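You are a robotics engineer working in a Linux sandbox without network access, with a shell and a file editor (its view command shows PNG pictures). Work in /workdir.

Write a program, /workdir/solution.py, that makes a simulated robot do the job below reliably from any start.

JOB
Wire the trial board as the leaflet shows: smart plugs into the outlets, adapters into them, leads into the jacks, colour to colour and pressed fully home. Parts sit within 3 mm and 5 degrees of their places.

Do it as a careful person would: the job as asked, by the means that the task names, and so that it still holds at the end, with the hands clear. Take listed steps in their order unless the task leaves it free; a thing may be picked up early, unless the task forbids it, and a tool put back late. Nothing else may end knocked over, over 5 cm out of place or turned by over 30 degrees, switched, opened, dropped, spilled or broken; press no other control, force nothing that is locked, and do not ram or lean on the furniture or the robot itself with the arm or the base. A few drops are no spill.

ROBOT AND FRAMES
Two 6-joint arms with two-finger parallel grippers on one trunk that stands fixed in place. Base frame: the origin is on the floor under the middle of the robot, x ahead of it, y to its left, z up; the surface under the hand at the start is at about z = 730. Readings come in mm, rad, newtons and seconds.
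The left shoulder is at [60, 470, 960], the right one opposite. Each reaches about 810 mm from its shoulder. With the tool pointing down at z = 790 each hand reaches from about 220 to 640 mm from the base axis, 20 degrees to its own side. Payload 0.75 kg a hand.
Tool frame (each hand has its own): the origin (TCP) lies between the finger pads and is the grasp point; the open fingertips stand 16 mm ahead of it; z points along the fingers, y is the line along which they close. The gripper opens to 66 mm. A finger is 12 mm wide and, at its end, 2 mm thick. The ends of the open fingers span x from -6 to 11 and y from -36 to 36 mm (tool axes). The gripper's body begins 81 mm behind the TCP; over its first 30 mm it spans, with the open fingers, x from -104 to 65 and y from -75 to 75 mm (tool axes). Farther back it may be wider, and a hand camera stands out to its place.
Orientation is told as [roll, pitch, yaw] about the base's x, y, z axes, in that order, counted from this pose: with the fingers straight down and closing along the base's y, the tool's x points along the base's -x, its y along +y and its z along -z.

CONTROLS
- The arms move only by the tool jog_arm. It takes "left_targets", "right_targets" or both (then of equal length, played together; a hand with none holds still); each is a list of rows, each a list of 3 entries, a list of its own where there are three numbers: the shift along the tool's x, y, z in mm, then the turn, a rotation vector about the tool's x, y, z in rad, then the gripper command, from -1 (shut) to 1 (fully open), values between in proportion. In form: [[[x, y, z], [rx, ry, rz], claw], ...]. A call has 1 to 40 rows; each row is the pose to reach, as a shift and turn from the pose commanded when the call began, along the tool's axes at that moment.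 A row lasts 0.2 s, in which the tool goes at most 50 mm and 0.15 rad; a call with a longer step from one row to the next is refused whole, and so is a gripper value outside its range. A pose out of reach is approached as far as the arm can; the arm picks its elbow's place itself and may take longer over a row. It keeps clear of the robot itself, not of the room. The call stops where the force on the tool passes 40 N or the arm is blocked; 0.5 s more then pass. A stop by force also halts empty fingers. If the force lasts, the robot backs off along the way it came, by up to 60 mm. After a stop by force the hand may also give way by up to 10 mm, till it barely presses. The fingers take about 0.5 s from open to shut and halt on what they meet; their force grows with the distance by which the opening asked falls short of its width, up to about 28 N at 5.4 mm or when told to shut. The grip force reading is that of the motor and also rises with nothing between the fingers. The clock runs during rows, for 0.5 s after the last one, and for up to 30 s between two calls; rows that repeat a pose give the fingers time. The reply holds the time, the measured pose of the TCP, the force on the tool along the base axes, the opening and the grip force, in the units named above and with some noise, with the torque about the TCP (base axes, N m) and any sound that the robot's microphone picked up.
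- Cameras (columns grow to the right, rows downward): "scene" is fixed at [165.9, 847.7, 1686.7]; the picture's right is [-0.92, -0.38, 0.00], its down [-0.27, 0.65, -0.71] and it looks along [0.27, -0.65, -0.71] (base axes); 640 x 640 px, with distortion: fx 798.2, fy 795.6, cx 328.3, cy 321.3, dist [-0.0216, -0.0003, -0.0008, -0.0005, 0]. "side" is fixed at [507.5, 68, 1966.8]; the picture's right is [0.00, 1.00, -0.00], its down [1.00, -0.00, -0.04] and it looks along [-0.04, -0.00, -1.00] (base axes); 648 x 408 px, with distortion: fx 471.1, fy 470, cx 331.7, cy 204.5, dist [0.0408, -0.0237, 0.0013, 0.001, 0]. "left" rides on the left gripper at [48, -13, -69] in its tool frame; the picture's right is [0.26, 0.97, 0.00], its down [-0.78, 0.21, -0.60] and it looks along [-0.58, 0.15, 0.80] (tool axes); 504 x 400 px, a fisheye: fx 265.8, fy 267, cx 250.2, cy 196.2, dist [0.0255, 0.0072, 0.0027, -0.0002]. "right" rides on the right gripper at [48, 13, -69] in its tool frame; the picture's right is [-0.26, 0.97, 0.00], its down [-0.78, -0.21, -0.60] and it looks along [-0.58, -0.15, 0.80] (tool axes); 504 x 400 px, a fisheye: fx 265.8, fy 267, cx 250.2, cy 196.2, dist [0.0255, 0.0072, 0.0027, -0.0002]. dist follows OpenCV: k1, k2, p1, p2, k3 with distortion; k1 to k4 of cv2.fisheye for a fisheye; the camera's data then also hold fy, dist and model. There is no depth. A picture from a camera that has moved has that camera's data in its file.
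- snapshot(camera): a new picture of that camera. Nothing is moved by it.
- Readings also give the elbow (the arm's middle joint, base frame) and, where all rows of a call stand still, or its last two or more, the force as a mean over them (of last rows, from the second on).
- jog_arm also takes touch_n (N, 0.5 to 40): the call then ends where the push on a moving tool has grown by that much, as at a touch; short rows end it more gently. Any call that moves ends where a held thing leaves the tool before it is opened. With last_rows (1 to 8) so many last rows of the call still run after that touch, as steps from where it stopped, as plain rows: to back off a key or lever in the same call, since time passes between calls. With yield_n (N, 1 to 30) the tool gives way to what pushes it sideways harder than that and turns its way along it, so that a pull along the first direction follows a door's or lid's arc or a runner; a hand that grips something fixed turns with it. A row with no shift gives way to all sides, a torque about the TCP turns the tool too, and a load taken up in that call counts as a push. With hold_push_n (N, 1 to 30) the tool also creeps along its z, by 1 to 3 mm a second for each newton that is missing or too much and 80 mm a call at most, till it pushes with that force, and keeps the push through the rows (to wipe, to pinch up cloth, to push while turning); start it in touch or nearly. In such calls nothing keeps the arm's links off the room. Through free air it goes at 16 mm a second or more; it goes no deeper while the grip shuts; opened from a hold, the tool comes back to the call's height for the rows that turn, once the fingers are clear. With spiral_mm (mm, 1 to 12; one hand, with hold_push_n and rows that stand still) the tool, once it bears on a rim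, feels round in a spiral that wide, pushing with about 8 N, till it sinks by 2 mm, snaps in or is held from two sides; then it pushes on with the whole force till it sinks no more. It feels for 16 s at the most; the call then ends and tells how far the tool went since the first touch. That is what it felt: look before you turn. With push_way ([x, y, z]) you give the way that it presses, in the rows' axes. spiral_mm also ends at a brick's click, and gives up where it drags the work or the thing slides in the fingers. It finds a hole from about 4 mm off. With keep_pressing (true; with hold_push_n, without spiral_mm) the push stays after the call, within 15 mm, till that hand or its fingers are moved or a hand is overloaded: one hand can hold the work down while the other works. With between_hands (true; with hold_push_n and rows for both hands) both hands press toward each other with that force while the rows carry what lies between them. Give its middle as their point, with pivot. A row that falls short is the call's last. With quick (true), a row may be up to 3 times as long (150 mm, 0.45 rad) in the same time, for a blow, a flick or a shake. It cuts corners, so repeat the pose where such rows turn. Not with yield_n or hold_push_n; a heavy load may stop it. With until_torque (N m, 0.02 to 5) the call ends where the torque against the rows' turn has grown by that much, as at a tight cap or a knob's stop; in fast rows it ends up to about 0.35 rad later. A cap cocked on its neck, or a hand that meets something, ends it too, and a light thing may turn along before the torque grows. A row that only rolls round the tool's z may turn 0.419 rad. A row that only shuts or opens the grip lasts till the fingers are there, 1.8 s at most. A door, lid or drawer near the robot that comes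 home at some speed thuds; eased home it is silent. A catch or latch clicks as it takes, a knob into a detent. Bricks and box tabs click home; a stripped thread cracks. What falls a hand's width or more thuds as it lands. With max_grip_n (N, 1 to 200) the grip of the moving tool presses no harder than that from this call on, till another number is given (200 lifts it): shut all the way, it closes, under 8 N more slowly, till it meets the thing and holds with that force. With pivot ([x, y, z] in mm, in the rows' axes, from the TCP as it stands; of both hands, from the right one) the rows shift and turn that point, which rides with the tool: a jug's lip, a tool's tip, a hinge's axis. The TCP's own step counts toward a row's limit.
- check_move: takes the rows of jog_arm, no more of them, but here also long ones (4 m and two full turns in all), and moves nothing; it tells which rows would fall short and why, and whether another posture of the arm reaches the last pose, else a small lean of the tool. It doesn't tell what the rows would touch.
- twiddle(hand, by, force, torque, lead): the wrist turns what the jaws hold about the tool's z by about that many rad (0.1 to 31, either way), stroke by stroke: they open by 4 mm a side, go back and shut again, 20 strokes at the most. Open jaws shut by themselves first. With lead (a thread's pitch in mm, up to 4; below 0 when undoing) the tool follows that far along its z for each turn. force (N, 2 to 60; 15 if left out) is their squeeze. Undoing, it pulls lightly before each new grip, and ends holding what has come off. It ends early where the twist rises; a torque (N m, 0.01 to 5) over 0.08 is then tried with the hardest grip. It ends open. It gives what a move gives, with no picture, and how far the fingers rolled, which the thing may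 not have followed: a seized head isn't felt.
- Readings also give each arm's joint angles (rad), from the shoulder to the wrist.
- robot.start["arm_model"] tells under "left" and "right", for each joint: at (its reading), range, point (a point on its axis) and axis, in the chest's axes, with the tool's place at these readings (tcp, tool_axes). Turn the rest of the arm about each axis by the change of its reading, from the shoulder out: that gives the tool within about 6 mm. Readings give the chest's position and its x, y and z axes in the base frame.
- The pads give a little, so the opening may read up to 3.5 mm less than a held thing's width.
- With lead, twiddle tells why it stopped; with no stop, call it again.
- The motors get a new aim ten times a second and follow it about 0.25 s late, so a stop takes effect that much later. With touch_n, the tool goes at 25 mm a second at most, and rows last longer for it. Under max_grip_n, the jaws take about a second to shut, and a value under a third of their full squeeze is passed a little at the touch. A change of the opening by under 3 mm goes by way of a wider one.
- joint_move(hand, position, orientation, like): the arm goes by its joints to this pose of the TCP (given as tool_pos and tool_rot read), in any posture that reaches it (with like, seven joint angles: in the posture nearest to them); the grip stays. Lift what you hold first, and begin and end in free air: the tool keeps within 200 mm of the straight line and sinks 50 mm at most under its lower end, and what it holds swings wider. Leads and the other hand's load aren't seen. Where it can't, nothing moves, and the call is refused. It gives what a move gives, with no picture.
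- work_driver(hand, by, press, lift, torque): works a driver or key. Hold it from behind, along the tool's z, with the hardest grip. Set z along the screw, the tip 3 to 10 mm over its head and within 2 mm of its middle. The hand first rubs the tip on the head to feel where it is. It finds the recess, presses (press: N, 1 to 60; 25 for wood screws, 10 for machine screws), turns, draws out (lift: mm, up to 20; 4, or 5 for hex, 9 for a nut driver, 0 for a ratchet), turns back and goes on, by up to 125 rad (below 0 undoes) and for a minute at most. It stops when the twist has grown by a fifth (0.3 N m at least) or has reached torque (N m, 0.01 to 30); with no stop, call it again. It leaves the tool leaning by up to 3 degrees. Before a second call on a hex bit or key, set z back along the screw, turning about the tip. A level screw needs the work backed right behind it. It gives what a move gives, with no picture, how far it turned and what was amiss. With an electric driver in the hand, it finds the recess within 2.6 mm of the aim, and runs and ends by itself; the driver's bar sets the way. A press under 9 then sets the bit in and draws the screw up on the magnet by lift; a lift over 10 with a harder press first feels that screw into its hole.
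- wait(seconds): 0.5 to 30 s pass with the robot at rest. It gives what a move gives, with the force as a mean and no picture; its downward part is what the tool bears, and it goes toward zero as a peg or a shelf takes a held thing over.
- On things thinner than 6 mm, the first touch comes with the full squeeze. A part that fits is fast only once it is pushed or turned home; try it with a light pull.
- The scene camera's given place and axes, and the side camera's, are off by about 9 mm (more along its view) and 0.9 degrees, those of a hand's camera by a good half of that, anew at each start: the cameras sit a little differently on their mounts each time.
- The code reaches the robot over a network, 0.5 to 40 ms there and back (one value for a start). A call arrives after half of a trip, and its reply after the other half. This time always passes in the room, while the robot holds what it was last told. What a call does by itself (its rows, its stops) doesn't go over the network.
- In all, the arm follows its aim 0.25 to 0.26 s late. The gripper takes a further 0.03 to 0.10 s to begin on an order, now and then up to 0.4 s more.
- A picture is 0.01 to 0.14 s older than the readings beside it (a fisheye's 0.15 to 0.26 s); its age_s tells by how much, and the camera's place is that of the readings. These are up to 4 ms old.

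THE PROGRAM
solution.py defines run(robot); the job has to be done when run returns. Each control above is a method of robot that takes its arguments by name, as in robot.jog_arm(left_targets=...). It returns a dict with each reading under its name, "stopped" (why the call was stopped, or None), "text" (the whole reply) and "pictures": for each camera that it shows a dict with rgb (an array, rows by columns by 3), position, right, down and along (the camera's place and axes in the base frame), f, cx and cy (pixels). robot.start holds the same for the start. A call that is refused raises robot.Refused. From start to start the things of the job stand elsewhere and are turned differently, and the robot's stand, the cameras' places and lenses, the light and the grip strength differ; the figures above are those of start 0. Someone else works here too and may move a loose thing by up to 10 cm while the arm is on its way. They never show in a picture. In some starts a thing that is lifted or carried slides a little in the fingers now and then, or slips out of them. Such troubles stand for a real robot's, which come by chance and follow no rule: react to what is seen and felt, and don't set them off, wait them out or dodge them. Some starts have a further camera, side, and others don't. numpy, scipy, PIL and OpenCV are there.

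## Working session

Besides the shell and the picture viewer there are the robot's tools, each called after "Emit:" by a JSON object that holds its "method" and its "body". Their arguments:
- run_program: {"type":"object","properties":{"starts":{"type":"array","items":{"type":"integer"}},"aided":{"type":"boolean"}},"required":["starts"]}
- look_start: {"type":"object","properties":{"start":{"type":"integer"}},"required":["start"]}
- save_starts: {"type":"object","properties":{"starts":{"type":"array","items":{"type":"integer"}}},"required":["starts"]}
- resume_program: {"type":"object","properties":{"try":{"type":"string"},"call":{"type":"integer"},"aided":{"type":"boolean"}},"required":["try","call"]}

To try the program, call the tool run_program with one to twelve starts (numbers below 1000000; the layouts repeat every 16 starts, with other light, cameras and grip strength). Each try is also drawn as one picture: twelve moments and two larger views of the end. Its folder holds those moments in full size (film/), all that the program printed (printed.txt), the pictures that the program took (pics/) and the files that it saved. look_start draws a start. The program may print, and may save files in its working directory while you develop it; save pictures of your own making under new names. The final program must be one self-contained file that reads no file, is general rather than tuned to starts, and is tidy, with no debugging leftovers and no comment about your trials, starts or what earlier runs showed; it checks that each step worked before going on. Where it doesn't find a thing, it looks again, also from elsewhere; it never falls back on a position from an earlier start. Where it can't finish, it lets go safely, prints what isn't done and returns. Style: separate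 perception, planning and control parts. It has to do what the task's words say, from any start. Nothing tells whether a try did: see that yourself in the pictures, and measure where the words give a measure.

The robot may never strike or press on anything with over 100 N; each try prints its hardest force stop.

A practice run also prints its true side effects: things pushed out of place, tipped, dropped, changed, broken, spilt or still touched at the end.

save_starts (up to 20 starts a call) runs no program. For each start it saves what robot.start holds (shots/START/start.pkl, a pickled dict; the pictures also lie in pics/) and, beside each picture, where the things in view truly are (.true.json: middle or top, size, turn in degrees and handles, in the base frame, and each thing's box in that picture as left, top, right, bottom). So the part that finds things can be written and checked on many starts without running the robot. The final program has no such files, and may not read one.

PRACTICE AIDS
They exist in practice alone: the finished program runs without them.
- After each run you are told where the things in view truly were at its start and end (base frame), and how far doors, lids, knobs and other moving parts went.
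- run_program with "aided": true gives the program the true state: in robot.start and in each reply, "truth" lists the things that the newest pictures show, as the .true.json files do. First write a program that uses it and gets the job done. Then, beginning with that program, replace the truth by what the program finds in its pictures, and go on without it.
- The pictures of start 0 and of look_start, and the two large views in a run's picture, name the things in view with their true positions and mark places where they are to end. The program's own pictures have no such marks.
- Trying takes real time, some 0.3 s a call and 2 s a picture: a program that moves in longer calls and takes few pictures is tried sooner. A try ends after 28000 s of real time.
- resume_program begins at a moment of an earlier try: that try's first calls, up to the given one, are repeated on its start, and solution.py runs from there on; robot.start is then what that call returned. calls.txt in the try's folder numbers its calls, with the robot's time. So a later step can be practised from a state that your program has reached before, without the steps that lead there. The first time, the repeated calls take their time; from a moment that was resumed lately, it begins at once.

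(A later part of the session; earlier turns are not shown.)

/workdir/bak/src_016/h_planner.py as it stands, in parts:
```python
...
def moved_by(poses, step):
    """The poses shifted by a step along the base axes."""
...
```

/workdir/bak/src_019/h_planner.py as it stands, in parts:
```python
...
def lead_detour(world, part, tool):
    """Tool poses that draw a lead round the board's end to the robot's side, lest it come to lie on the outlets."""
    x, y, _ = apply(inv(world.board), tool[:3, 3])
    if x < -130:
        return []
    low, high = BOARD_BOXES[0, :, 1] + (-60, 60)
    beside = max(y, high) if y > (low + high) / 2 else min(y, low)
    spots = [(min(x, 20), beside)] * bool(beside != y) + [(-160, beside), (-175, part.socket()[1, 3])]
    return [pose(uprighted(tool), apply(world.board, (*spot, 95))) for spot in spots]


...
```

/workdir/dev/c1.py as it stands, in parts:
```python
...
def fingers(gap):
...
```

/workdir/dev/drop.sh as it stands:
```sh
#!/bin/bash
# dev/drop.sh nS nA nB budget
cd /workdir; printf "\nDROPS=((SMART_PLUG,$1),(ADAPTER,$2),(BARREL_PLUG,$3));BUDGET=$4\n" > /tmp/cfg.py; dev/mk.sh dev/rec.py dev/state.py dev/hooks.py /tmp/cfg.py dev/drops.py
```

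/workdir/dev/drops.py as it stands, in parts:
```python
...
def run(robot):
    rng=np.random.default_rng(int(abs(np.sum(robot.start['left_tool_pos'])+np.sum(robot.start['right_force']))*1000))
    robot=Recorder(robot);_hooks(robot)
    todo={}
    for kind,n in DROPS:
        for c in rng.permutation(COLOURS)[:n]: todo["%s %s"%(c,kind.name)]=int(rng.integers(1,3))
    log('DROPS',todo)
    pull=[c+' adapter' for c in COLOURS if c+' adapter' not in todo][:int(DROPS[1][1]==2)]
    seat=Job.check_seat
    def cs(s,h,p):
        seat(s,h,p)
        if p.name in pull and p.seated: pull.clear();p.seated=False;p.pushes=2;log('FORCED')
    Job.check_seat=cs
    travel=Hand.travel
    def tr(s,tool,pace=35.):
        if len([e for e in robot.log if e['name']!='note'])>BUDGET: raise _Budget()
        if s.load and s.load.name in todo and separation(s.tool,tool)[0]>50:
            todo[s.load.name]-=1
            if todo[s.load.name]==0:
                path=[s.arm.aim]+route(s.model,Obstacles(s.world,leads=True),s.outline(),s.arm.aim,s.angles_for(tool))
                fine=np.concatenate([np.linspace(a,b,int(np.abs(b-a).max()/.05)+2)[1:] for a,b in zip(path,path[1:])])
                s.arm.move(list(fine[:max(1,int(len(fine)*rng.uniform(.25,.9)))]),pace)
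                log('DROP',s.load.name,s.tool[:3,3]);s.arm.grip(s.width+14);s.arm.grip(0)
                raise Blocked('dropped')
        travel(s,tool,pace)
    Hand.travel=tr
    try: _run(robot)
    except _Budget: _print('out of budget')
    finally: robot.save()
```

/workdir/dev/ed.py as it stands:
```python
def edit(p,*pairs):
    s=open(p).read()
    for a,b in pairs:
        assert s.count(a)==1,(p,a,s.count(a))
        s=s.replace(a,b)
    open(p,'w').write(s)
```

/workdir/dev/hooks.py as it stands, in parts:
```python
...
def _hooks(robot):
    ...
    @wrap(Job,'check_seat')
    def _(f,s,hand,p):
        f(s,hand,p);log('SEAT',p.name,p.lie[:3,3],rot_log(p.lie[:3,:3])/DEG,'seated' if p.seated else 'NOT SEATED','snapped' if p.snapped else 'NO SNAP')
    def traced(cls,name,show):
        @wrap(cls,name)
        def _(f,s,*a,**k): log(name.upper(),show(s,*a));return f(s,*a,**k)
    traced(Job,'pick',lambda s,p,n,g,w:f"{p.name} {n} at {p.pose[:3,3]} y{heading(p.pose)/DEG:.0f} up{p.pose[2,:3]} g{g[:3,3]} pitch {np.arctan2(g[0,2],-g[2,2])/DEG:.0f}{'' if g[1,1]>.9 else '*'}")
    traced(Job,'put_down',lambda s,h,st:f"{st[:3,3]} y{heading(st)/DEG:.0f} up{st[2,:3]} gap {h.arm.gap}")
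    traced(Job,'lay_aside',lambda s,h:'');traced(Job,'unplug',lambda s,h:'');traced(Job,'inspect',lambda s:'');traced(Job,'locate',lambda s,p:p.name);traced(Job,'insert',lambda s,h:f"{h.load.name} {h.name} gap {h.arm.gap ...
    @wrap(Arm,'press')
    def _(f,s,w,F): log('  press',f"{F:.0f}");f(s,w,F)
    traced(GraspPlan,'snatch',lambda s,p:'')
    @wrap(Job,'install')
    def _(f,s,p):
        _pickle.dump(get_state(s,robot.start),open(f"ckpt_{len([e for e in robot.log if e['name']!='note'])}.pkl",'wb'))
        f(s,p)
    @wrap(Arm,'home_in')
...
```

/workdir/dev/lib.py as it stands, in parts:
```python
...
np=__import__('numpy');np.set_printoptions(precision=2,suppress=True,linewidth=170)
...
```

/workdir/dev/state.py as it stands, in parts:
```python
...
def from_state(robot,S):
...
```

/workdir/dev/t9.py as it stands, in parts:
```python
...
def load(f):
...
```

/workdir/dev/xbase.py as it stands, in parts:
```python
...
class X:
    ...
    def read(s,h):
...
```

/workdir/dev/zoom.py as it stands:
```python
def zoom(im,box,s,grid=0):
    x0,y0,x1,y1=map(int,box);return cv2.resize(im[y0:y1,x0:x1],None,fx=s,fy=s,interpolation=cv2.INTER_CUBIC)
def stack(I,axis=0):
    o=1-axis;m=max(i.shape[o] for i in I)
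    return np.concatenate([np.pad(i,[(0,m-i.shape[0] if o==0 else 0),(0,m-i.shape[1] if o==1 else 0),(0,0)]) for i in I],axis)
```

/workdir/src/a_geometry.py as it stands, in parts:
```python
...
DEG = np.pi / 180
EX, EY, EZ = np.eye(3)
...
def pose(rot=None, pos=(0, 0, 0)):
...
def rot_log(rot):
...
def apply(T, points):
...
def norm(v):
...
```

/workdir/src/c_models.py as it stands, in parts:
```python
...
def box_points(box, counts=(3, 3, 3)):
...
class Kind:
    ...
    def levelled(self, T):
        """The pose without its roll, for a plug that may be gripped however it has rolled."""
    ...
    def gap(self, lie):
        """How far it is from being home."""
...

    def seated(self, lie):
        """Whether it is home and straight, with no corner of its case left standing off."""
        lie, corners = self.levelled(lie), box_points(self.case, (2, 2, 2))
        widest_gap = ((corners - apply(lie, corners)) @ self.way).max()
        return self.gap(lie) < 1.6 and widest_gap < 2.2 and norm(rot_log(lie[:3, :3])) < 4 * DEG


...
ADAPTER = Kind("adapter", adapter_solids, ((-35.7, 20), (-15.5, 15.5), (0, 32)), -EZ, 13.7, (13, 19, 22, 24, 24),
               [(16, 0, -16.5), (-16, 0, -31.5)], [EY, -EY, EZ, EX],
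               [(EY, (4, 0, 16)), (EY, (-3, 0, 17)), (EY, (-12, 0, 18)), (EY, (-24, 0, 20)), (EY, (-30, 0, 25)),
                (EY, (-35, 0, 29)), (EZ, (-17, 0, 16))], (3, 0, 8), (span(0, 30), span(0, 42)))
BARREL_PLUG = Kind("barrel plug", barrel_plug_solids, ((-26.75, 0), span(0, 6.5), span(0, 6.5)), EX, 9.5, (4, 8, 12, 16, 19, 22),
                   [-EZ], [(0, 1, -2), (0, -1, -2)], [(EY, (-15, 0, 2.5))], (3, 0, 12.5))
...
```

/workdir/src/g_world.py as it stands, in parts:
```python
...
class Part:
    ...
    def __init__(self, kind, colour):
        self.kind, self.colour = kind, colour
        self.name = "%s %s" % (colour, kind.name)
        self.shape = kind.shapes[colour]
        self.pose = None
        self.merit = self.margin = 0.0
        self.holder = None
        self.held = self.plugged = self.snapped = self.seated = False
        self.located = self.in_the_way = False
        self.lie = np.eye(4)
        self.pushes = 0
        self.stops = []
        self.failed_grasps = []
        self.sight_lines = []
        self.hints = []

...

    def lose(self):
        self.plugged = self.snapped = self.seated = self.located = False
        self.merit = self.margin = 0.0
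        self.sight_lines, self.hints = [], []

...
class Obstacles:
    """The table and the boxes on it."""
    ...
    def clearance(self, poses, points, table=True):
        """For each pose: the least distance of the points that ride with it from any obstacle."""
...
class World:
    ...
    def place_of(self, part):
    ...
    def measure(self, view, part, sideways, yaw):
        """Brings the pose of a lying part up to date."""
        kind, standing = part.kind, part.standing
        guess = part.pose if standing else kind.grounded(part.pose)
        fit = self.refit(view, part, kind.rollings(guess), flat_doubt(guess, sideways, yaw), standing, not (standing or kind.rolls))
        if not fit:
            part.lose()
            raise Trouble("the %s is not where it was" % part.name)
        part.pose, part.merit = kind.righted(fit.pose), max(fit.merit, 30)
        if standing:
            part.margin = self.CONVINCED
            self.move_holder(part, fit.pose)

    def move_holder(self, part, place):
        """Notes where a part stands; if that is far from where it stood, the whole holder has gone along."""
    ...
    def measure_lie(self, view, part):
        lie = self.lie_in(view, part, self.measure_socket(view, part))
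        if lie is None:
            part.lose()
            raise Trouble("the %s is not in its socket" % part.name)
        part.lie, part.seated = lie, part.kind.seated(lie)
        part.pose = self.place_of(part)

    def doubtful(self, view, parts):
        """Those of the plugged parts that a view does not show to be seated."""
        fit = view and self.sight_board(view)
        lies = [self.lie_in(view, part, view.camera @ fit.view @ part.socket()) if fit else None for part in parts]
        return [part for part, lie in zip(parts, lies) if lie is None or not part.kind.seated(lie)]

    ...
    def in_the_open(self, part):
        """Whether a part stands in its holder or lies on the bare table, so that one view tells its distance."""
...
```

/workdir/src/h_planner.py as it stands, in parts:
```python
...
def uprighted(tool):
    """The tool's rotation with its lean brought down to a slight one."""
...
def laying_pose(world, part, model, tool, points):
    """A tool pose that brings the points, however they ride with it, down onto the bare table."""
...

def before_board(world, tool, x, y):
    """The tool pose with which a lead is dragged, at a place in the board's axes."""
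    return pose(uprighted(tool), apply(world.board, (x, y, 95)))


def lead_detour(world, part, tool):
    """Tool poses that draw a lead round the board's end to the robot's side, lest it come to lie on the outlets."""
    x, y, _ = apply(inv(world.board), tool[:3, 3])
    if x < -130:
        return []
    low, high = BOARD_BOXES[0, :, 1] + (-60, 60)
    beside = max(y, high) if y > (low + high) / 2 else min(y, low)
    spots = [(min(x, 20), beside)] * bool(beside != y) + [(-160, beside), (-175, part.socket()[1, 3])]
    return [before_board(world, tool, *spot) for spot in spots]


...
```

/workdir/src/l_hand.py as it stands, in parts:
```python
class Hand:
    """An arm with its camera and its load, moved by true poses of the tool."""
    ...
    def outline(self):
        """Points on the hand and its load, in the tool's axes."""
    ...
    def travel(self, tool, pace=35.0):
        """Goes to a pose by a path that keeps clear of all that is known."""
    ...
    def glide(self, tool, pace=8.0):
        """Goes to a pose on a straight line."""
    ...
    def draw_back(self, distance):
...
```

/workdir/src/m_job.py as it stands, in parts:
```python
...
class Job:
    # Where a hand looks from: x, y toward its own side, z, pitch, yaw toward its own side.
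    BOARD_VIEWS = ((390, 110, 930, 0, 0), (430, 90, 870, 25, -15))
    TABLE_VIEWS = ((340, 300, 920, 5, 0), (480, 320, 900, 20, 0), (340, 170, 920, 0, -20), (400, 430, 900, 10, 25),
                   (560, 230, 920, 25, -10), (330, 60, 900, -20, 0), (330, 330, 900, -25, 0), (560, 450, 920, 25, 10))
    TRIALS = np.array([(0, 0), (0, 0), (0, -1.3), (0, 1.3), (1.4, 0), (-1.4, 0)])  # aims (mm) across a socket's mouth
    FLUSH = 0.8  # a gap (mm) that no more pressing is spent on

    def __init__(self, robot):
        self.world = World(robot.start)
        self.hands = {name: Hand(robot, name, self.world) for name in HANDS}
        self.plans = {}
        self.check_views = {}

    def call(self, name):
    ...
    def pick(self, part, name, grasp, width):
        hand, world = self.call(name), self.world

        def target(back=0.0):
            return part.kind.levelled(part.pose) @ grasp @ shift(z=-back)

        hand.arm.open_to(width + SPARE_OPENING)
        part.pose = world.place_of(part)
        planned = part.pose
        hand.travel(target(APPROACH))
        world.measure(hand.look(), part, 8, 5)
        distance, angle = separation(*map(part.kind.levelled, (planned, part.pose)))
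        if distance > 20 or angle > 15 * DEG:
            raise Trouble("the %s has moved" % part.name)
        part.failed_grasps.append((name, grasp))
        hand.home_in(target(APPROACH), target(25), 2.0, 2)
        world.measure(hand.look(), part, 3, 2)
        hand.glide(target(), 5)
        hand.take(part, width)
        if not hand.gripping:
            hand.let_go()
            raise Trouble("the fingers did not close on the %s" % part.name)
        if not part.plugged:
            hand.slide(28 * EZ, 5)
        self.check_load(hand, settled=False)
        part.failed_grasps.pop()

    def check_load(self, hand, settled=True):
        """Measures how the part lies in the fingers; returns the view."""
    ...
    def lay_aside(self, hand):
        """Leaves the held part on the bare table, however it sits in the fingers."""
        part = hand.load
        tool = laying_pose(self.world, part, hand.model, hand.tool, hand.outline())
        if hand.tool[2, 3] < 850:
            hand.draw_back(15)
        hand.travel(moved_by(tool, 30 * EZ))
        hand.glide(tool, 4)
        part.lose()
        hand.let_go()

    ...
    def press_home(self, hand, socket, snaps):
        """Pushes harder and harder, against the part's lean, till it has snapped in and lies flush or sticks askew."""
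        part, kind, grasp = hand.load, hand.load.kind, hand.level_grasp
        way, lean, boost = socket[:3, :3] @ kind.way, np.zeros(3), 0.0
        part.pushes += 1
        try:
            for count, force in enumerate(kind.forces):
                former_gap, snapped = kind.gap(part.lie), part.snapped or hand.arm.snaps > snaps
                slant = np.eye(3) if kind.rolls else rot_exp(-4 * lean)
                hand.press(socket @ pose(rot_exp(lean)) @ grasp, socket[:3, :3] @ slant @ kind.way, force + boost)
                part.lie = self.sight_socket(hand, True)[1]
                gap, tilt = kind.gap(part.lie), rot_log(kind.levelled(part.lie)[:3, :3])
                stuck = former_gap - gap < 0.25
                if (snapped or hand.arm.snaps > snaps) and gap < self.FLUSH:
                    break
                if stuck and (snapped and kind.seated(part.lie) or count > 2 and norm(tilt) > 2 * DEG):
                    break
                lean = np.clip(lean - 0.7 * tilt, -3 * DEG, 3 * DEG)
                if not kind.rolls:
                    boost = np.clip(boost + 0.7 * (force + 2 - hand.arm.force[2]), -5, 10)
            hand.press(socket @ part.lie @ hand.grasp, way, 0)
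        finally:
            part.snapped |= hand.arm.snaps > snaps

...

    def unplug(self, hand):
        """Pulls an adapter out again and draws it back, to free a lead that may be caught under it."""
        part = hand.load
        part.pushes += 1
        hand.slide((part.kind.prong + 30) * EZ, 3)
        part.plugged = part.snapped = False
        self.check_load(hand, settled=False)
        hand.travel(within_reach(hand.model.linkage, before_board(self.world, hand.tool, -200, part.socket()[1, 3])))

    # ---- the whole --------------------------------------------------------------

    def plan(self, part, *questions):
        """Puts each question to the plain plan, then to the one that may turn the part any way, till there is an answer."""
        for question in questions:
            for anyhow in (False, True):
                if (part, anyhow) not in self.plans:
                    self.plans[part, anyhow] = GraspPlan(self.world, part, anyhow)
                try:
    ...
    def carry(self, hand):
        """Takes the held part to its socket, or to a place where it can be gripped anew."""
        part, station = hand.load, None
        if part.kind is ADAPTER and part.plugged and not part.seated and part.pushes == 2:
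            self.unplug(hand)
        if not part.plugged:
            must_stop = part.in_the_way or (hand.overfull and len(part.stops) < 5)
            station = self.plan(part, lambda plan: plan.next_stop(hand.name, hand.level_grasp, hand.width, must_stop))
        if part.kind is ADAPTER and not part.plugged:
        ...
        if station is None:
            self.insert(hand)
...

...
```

```bash
cd /workdir; cat > /tmp/e.py <<'E'
exec(open('/workdir/dev/ed.py').read())
s=open('src/m_job.py').read();a=s.index('    def unplug(');b=s.index('    # ---- the whole --');open('src/m_job.py','w').write(s[:a]+s[b:])
edit('src/m_job.py',
('''        if part.kind is ADAPTER and part.plugged and not part.seated and part.pushes == 2:
            self.unplug(hand)
''',''),
('''        """Leaves the held part on the bare table, however it sits in the fingers."""
        part = hand.load
        tool = laying_pose(self.world, part, hand.model, hand.tool, hand.outline())
        if hand.tool[2, 3] < 850:
            hand.draw_back(15)
        hand.travel(moved_by(tool, 30 * EZ))
        hand.glide(tool, 4)
        part.lose()
''','''        """Leaves the held part on the bare table, however it sits in the fingers, or else where it keeps being stopped."""
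        part = hand.load
        for _ in range(2):
            try:
                tool = laying_pose(self.world, part, hand.model, hand.tool, hand.outline())
                if hand.tool[2, 3] < 850:
                    hand.draw_back(15)
                hand.travel(moved_by(tool, 30 * EZ))
                hand.glide(tool, 4)
                break
            except Trouble as trouble:
                print(trouble)
        part.lose()
'''))
edit('src/h_planner.py',
('''def before_board(world, tool, x, y):
    """The tool pose with which a lead is dragged, at a place in the board's axes."""
    return pose(uprighted(tool), apply(world.board, (x, y, 95)))


''',''),
('''    return [before_board(world, tool, *spot) for spot in spots]
''','''    return [pose(uprighted(tool), apply(world.board, (*spot, 95))) for spot in spots]
'''))
edit('src/g_world.py',
('''    def lose(self):
''','''    def is_home(self, lie):
        """Flush; or snapped in, no deeper for being pressed again and again, and within what the job allows."""
        near = self.kind.gap(lie) < 2.7 and self.kind.tilt(lie) < 4.5 * DEG
        return self.kind.flush(lie) or (near and self.snapped and self.pushes > 2)

    def lose(self):
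'''),
('part.lie, part.seated = lie, part.kind.seated(lie)','part.lie, part.seated = lie, part.is_home(lie)'),
('if lie is None or not part.kind.seated(lie)]','if lie is None or not part.is_home(lie)]'))
edit('src/c_models.py',
('''    def seated(self, lie):
        """Whether it is home and straight, with no corner of its case left standing off."""
        lie, corners = self.levelled(lie), box_points(self.case, (2, 2, 2))
        widest_gap = ((corners - apply(lie, corners)) @ self.way).max()
        return self.gap(lie) < 1.6 and widest_gap < 2.2 and norm(rot_log(lie[:3, :3])) < 4 * DEG
''','''    def tilt(self, lie):
        return norm(rot_log(self.levelled(lie)[:3, :3]))

    def flush(self, lie):
        """Whether it is home and straight, with no corner of its case left standing off."""
        corners = box_points(self.case, (2, 2, 2))
        widest_gap = ((corners - apply(self.levelled(lie), corners)) @ self.way).max()
        return self.gap(lie) < 1.6 and widest_gap < 2.2 and self.tilt(lie) < 4 * DEG
'''))
edit('src/m_job.py',('snapped and kind.seated(part.lie)','snapped and kind.flush(part.lie)'),
('    FLUSH = 0.8  # a gap','    TIGHT = 0.8  # a gap'),('self.FLUSH','self.TIGHT'))
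edit('dev/hooks.py',("traced(Job,'unplug',lambda s,h:'');",""))
s=open('dev/drops.py').read();a=s.index("    pull=[");b=s.index("    travel=Hand.travel");open('dev/drops.py','w').write(s[:a]+s[b:])
E
python3 /tmp/e.py; grep -n "\.seated(" src/*.py dev/hooks.py; for r in runs/020_start{111,114,115,116,117,118,119,120,122,126}; do echo "== $r $(grep -c PUT_DOWN $r/dbg.txt)"; dev/brief.sh $r | grep -E 'PRINT|NOT SEAT|NO SNAP|DROP |UPSET|SNATCH|LAY' | grep -v 'dropped\|Done' | cut -c1-60 | tr '\n' ';' ; echo; done
```

```text
== runs/020_start111 8
102 PRINT stopped in row 6 (left hand): 40 N ;159 PRINT stopped in row 5 (left hand): 40 N ;173 DROP blueA [672.3 200.9 816.5];384 DROP greenA [367.8 251. 830.];473 PRINT stopped in row 4 (right hand): 40 N ;506 PRINT the greenB is not where it was;
== runs/020_start114 9
180 DROP blueA [368.1 193. 826.];191 SNATCH ;381 DROP greenA [524.4 243.4 821.2];
== runs/020_start115 9
170 DROP blueA [546.2 249.3 823.];238 SNATCH ;246 PRINT stopped in row 4 (left hand): the held thing left ;256 SNATCH ;264 PRINT the fingers did not close on the blueB;264 SNATCH ;427 DROP greenA [377.4 220.8 829.9];530 SEAT blueB [-1.7 -0.4 2.] [-6.7 -0.8 -1.4] NOT SEATED sn;621 SEAT greenB [-1.8 -0.3 1.2] [-8.6 -1. -1.7] NOT SEATED s;
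== runs/020_start116 9
58 PRINT a pose is out of the right arm's reach;59 LAY_ASIDE ;93 PRINT stopped in row 10 (left hand): the held thing left ;220 DROP blueA [572.9 188.5 806.];227 PRINT a pose is out of the left arm's reach;228 LAY_ASIDE ;307 DROP redA [395.3 240.5 821.8];316 PRINT the redA has moved;351 PRINT stopped in row 6 (left hand): 40 N ;354 SEAT redA [1.3 -0.1 8.1] [-1.1 -4.4 -0.3] NOT SEATED NO ;439 PRINT stopped in row 3 (left hand): 40 N ;446 PRINT a pose is out of the left arm's reach;447 LAY_ASIDE ;596 PRINT stopped in row 4 (right hand): 40 N ;
== runs/020_start117 9
193 DROP blueA [456.6 191.5 825.];213 PRINT the blueA is not to be seen in the hand;214 LAY_ASIDE ;301 DROP redA [509.3 225.9 820.4];310 PRINT the redA has moved;312 PRINT the redA has moved;
== runs/020_start118 11
165 DROP blueA [392.5 194.8 822.9];180 PRINT a pose is out of the left arm's reach;181 LAY_ASIDE ;303 DROP redA [339.5 76.8 827.4];469 PRINT stopped in row 3 (left hand): 40 N ;476 PRINT a pose is out of the left arm's reach;477 LAY_ASIDE ;
== runs/020_start119 10
62 PRINT stopped in row 3 (right hand): 40 N ;264 PRINT stopped in row 2 (right hand): 40 N ;265 PRINT a pose is out of the right arm's reach;266 LAY_ASIDE ;315 SNATCH ;315 PRINT there is no way to grasp the blueB;323 SNATCH ;323 PRINT there is no way to grasp the blueB;331 SNATCH ;331 PRINT there is no way to grasp the blueB;339 SNATCH ;339 PRINT there is no way to grasp the blueB;381 DROP redA [519. 346.2 828.1];390 PRINT the redA has moved;406 PRINT the redA has toppled;412 PRINT the redA has moved;497 DROP greenA [492.1 441. 830.7];506 PRINT the greenA has moved;615 SEAT blueB [-1.9 -0.5 1.] [-9.5 -0.6 -1.6] NOT SEATED sn;632 PRINT the redB is not where it was;
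== runs/020_start120 10
151 PRINT stopped in row 5 (left hand): 40 N ;166 DROP blueA [403.1 191.9 824.7];181 SNATCH ;183 PRINT the blueA has moved;412 DROP greenA [546.7 338. 831.5];
== runs/020_start122 12
156 DROP blueA [462.8 187.4 826.6];192 PRINT a pose is out of the left arm's reach;208 PRINT the blueA is not where it was;328 DROP redA [509.4 245.8 819.1];
== runs/020_start126 13
221 PRINT stopped in row 2 (right hand): 40 N ;222 PRINT a pose is out of the right arm's reach;223 LAY_ASIDE ;227 PRINT stopped in row 12 (right hand): 40 N ;280 DROP redA [355.9 88.2 828.7];396 DROP greenA [373.8 276.8 829.4];616 PRINT stopped in row 4 (right hand): 40 N ;
```

```bash
cd /workdir; grep -h "SEAT.*barrel" runs/020_start115/dbg.txt runs/020_start119/dbg.txt; V=1 dev/brief.sh runs/020_start115 505 548 | cut -c1-110; dev/brief.sh runs/020_start119 300 345 | head; dev/brief.sh runs/020_start119 570 600;  dev/brief.sh runs/020_start115 225 285; dev/brief.sh runs/020_start116 45 64; grep snapshot runs/020_start119/calls.txt | awk '$1>305 && $1<324{printf "%s ",$1}'
```

```text
530 SEAT blue barrel plug [-1.7 -0.4  2. ] [-6.7 -0.8 -1.4] NOT SEATED snapped
545 SEAT blue barrel plug [-0.  -0.2 -0.7] [ 0.8 -0.4 -0.3] seated snapped
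576 SEAT red barrel plug [-0.7  0.  -0.2] [38.4 -0.8  0. ] seated snapped
621 SEAT green barrel plug [-1.8 -0.3  1.2] [-8.6 -1.  -1.7] NOT SEATED snapped
636 SEAT green barrel plug [ 0.5 -0.1 -0.7] [ 2.5 -0.3 -0. ] seated snapped
615 SEAT blue barrel plug [-1.9 -0.5  1. ] [-9.5 -0.6 -1.6] NOT SEATED snapped
630 SEAT blue barrel plug [-1.  -0.8  0.5] [-7.3  0.2 -1. ] seated snapped
675 SEAT red barrel plug [-1.  -0.2 -0. ] [ 2.5 -0.4 -0.5] seated snapped
722 SEAT green barrel plug [-1.1 -0.  -0.5] [ 1.9 -0.8 -0.6] seated snapped
506 tip [0.3 -1.4] d 19.4 rot [0.3 -0.1 -0.3] F [2. 3.4 5.2] snaps 2
509 tip [-0.8 -1.3] d 5.6 rot [0.6 0 -0.3] F [-11.9 -12.2 2.7] snaps 2
512 tip [0.5 0.6] d 1.9 rot [0.4 0 -0.1] F [-12.7 -13.1 2.3] snaps 2
516 tip [-0.8 -0.6] d 3.3 rot [0.4 0 -0.4] F [-13.4 -12.3 2.4] snaps 2
520 tip [1.1 0.9] d 3.6 rot [0.6 0 -0.] F [-11.7 -11.4 1.] snaps 2
522 tip [0.5 1.1] d -3.6 rot [0.1 0.6 -0.1] F [-21.1 -17.1 6.5] snaps 2
522 press 4
524 tip [0.5 1.1] d -8.5 rot [0.2 0.4 -0.2] F [-20.9 -14.9 5.6] snaps 3
524 press 8
526 tip [0.6 1.] d -8.6 rot [0 0.1 -0.] F [-21.7 -12.8 8.2] snaps 3
526 press 0
530 SEAT blueB [-1.7 -0.4 2.] [-6.7 -0.8 -1.4] NOT SEATED snapped
530 PICK blueB right at [494.4 -90.7 773.3] y-1 up[0 -0.1 1.] pitch 15
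538 INSERT blueB right gap 12.2 grasp [0.2 -14.3 -1.4]
539 tip [-0.3 -0.2] d -10.0 rot [-0.5 -2.4 -0.4] F [-9.7 -7. 4.5] snaps 3
539 press 4
541 tip [-0.1 -0.6] d -10.1 rot [-0.8 -0.2 0.1] F [-19.5 -17. 3.3] snaps 3
541 press 0
545 SEAT blueB [0 -0.2 -0.7] [0.8 -0.4 -0.3] seated snapped
545 PICK redB right at [266.8 6.2 736.] y81 up[0 -0.1 1.] pitch -15*
306 SEAT blueA [0.3 0.3 -0.1] [0 0.2 0.2] seated snapped
306 LOCATE blueB
315 SNATCH 
315 PRINT there is no way to grasp the blueB
315 LOCATE blueB
323 SNATCH 
323 PRINT there is no way to grasp the blueB
323 LOCATE blueB
331 SNATCH 
331 PRINT there is no way to grasp the blueB
572 PUT_DOWN [297.7 -213.2 736.3] y-100 gap 11.9
578 PICK blueB right at [298.8 -209.4 737.9] y-107 pitch 8
587 INSERT blueB right gap 11.8 grasp [0 -7.1 -0.1]
231 SEAT blueA [-0.4 0 0.2] [0.4 0.4 -0.3] seated snapped
231 LOCATE blueB
238 SNATCH 
238 PICK blueB left at [436.1 146.3 735.4] y76 up[0 0.4 0.9] pitch 23*
246 PRINT stopped in row 4 (left hand): the held thing left the tool
249 LOCATE blueB
256 SNATCH 
256 PICK blueB left at [437.2 143.9 736.6] y73 up[0 0.6 0.8] pitch 8*
264 PRINT the fingers did not close on the blueB
264 SNATCH 
264 PICK blueB left at [443.2 141.6 738.9] y71 up[0 -0.2 1.] pitch -8*
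272 PUT_DOWN [297.7 -3.2 736.3] y-100 gap 12.0
278 PICK blueB right at [287.2 -1.6 738.9] y-138 pitch 0*
48 SEAT blueS [-0.2 0 -0.1] [-0.1 0.4 -0.2] seated snapped
48 PICK redS right at [653.8 -404.5 750.7] y31 pitch 23
56 PUT_DOWN [285. -44.2 745.2] y40 up[-0.6 0 0.8] gap 35.3
58 SLID q0.93 [12.5 -5.5 -18.5] [-9.3 -19.8 -2.]
58 PRINT a pose is out of the right arm's reach
59 LAY_ASIDE 
64 LOCATE redS
306 309 312 315 318 320 323 
```

```bash
cd /workdir; python3 - <<'E'
exec(open('/workdir/dev/ed.py').read())
edit('src/c_models.py',("return self.gap(lie) < 1.6 and widest_gap < 2.2 and","return self.gap(lie) < (2.1 if self.rolls else 1.6) and widest_gap < 2.3 and"))
E
python3 dev/show.py runs/020_start119 3 1 309 312 315; cp v/a.png v/r1.png;  grep snapshot runs/020_start115/calls.txt | awk '$1>231 && $1<270{printf "%s ",$1}'; python3 dev/show.py runs/020_start115 3 1 238 240 242; python3 -c "
import cv2,numpy as np
a,b=cv2.imread('v/r1.png'),cv2.imread('v/a.png');b=np.pad(b,((0,0),(0,a.shape[1]-b.shape[1]),(0,0)));cv2.imwrite('v/a.png',np.vstack([a,b]))"; dev/brief.sh runs/020_start119 555 573
```

```text
234 236 238 240 243 252 254 256 258 260 266 268 560 SEAT greenA [-0.3 0 0.6] [-0.3 0.2 0.] seated snapped
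560 LOCATE blueB
562 PICK blueB right at [403.4 95.5 738.4] y65 up[0 0.1 1.] pitch 30*
572 PUT_DOWN [297.7 -213.2 736.3] y-100 gap 11.9
```

View /workdir/v/a.png

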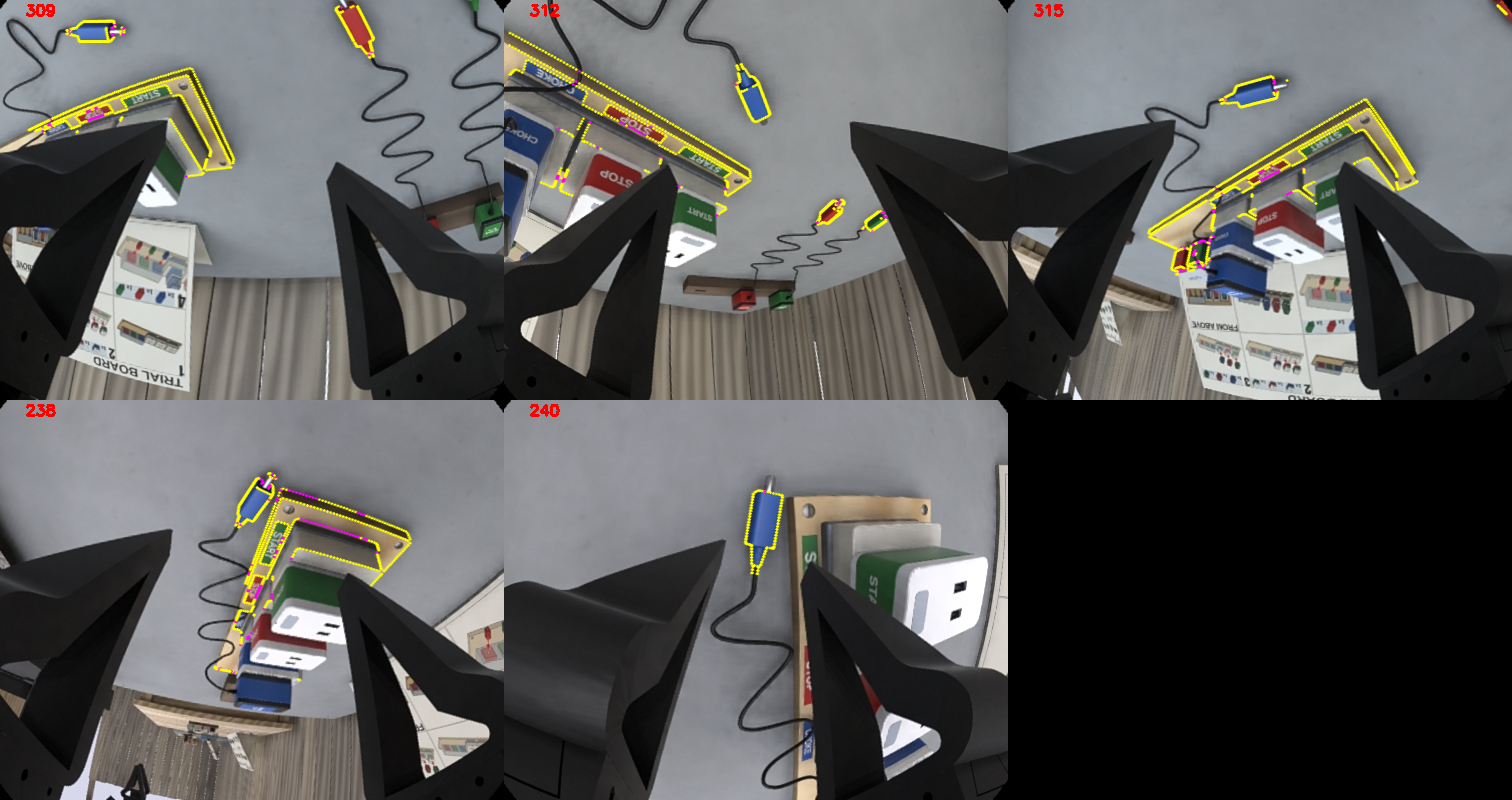

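```bash
cd /workdir; ls runs/020_start119/*.pkl; cat > dev/h3.py <<'E'
exec(open('/workdir/dev/lib.py').read());exec(open('/workdir/dev/state.py').read())
class R: pass
J=from_state(R(),pickle.load(open('runs/020_start119/ckpt_339.pkl','rb')));W=J.world;part=W.part(BARREL_PLUG,'blue')
print(part.pose,W.in_the_open(part))
for p in W.parts: print(p.name,p.merit,p.plugged,None if W.place_of(p) is None else W.place_of(p)[:3,3])
print(Obstacles(W,part).clearance(part.pose[None],part.kind.outline,table=False))
E
timeout 300 python3 dev/h3.py; V=1 dev/brief.sh runs/020_start119 306 340;  grep -h "redB\|red barrel" runs/020_start119/dbg.txt | head
```

```text
runs/020_start119/ckpt_123.pkl
runs/020_start119/ckpt_199.pkl
runs/020_start119/ckpt_24.pkl
runs/020_start119/ckpt_339.pkl
runs/020_start119/ckpt_485.pkl
runs/020_start119/ckpt_560.pkl
runs/020_start119/ckpt_630.pkl
runs/020_start119/ckpt_65.pkl
runs/020_start119/ckpt_675.pkl
runs/020_start119/log.pkl
[[  0.43  -0.91   0.01 405.82]
 [  0.91   0.43   0.01  93.98]
 [ -0.01   0.     1.   735.03]
 [  0.     0.     0.     1.  ]] False
blue smart plug 155.83542013231792 True [507.58 -36.84 769.94]
red smart plug 117.65920007235039 True [508.03  28.14 770.26]
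green smart plug 54.96085755733914 True [508.3   93.25 770.16]
blue adapter 120.43369393117152 True [507.11 -36.51 807.39]
red adapter 0.0 False [364.   -29.79 751.56]
green adapter 0.0 False [368.35  54.98 751.67]
blue barrel plug 0.0 False [405.82  93.98 735.03]
red barrel plug 25.551092657542338 False [431.15 251.74 738.84]
green barrel plug 20.220917447645608 False [426.41 340.63 736.62]
[-9.72]
306 SEAT blueA [0.3 0.3 -0.1] [0 0.2 0.2] seated snapped
306 LOCATE blueB
309 search blue ba q0.95 m40=40 red bar q0.98 m38=30 0s
312 search blue ba q0.99 m40=40 red bar q0.96 m26=30 green b q0.93 m19=19 1s
315 search blue ba q0.97 m43=43 red bar q0.95 m4=30 0s
315 SNATCH 
315 PRINT there is no way to grasp the blueB
315 LOCATE blueB
318 search blue ba q1.00 m39=39 red bar q0.97 m26=26 green b q0.96 m19=19 1s
320 search blue ba q1.00 m40=40 red bar q0.96 m26=26 green b q0.97 m23=23 1s
323 search blue ba q0.97 m44=44 0s
323 SNATCH 
323 PRINT there is no way to grasp the blueB
323 LOCATE blueB
326 search blue ba q1.00 m39=39 red bar q0.97 m26=26 green b q0.93 m18=18 1s
328 search blue ba q0.99 m40=40 red bar q0.97 m26=26 green b q0.95 m22=22 1s
331 search blue ba q0.96 m39=40 0s
331 SNATCH 
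331 PRINT there is no way to grasp the blueB
331 LOCATE blueB
334 search blue ba q1.00 m39=39 red bar q0.96 m26=26 green b q0.94 m19=19 1s
336 search blue ba q0.99 m40=40 red bar q0.95 m25=26 green b q0.99 m20=20 1s
339 search blue ba q0.98 m44=44 0s
339 SNATCH 
339 PRINT there is no way to grasp the blueB
339 LOCATE redA
468 LOCATE red barrel plug
470 PICK red barrel plug left at [454.3 241.7 737.1] y78 up[-0.   0.5  0.9] g[-19.6   0.   14.5] pitch 8*
472   fit red barrel plug q0.98 n106 sup0.88 x4 d [-1.8 -3.   1.7] [49.6 -0.1 -1.1] z738 roll79
475   fit red barrel plug q0.96 n105 sup0.88 x4 d [-0.2  0.8 -0.4] [11.8 -0.6  0.6] z737 roll1
479   fit red barrel plug q0.98 n55 sup0.79 x4 d [-1.5  0.1  3.3] [-1.  -0.1  0.1] z768 roll-1
630 PICK red barrel plug right at [295.3 -33.9 737. ] y-103 up[-0.  -0.1  1. ] g[-15.3   0.   15.4] pitch 15
632   fit FAILED red barrel plug q0.60 n87 sup0.61 x12 d [12.7 -1.3  6.9] [-59.4  -1.7  44.8] z743 roll-58
632 PRINT the red barrel plug is not where it was
632 LOCATE red barrel plug
634 PICK red barrel plug right at [271.1 -37.  740.4] y137 up[-0.  -0.7  0.7] g[-19.6   0.   14.5] pitch 8*
```

```bash
cd /workdir; V=1 dev/brief.sh runs/020_start119 264 284; grep -h "PICK\|PUT_DOWN" runs/020_start119/dbg.txt | awk '$1>264 && $1<300' | cut -c1-150;  python3 dev/show.py runs/020_start119 3 1 $(grep snapshot runs/020_start119/calls.txt | awk '$1>268 && $1<282{printf "%s ",$1}')
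```

```text
264 PRINT stopped in row 2 (right hand): 40 N 
265 PRINT a pose is out of the right arm's reach
266 LAY_ASIDE 
271 LOCATE blueA
274 search blue ad q0.89 m86=86 1s
274 PICK blueA right at [356.6 -119.2 747.5] y-1 up[0.1 0 1.] pitch 23
284 INSERT blueA right gap 29.9 grasp [0.2 -21.6 0.2]
274 PICK blue adapter right at [ 356.6 -119.2  747.5] y-1 up[0.1 0.  1. ] g[-3.3  0.  25.5] pitch 23
```

View /workdir/v/a.png

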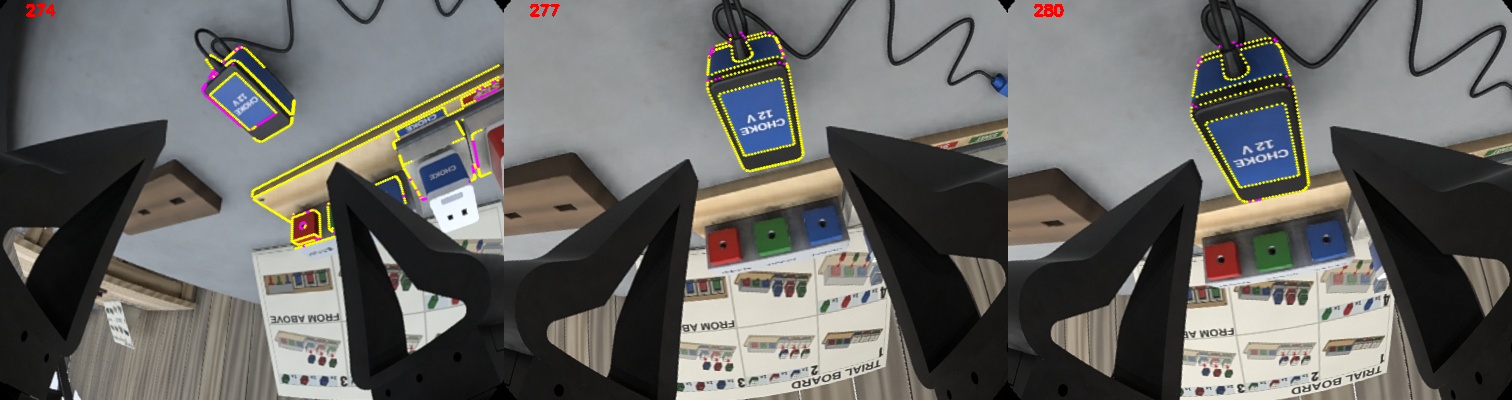

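```bash
cd /workdir; python3 - <<'E'
exec(open('/workdir/dev/ed.py').read())
edit('src/g_world.py',("        self.located = self.in_the_way = False\n","        self.located = self.lifted = self.in_the_way = False\n"),
("""                        if standing:
                            self.move_holder(part, fit.pose)""","""                        if standing and not part.lifted:
                            self.move_holder(part, fit.pose)"""))
edit('src/m_job.py',("        part.failed_grasps.pop()\n","        part.failed_grasps.pop()\n        part.lifted = True\n"))
E
dev/drop.sh 0 0 0 950; rm -rf bak/src_021; cp -r src bak/src_021
```

```text
2492 solution.py
```

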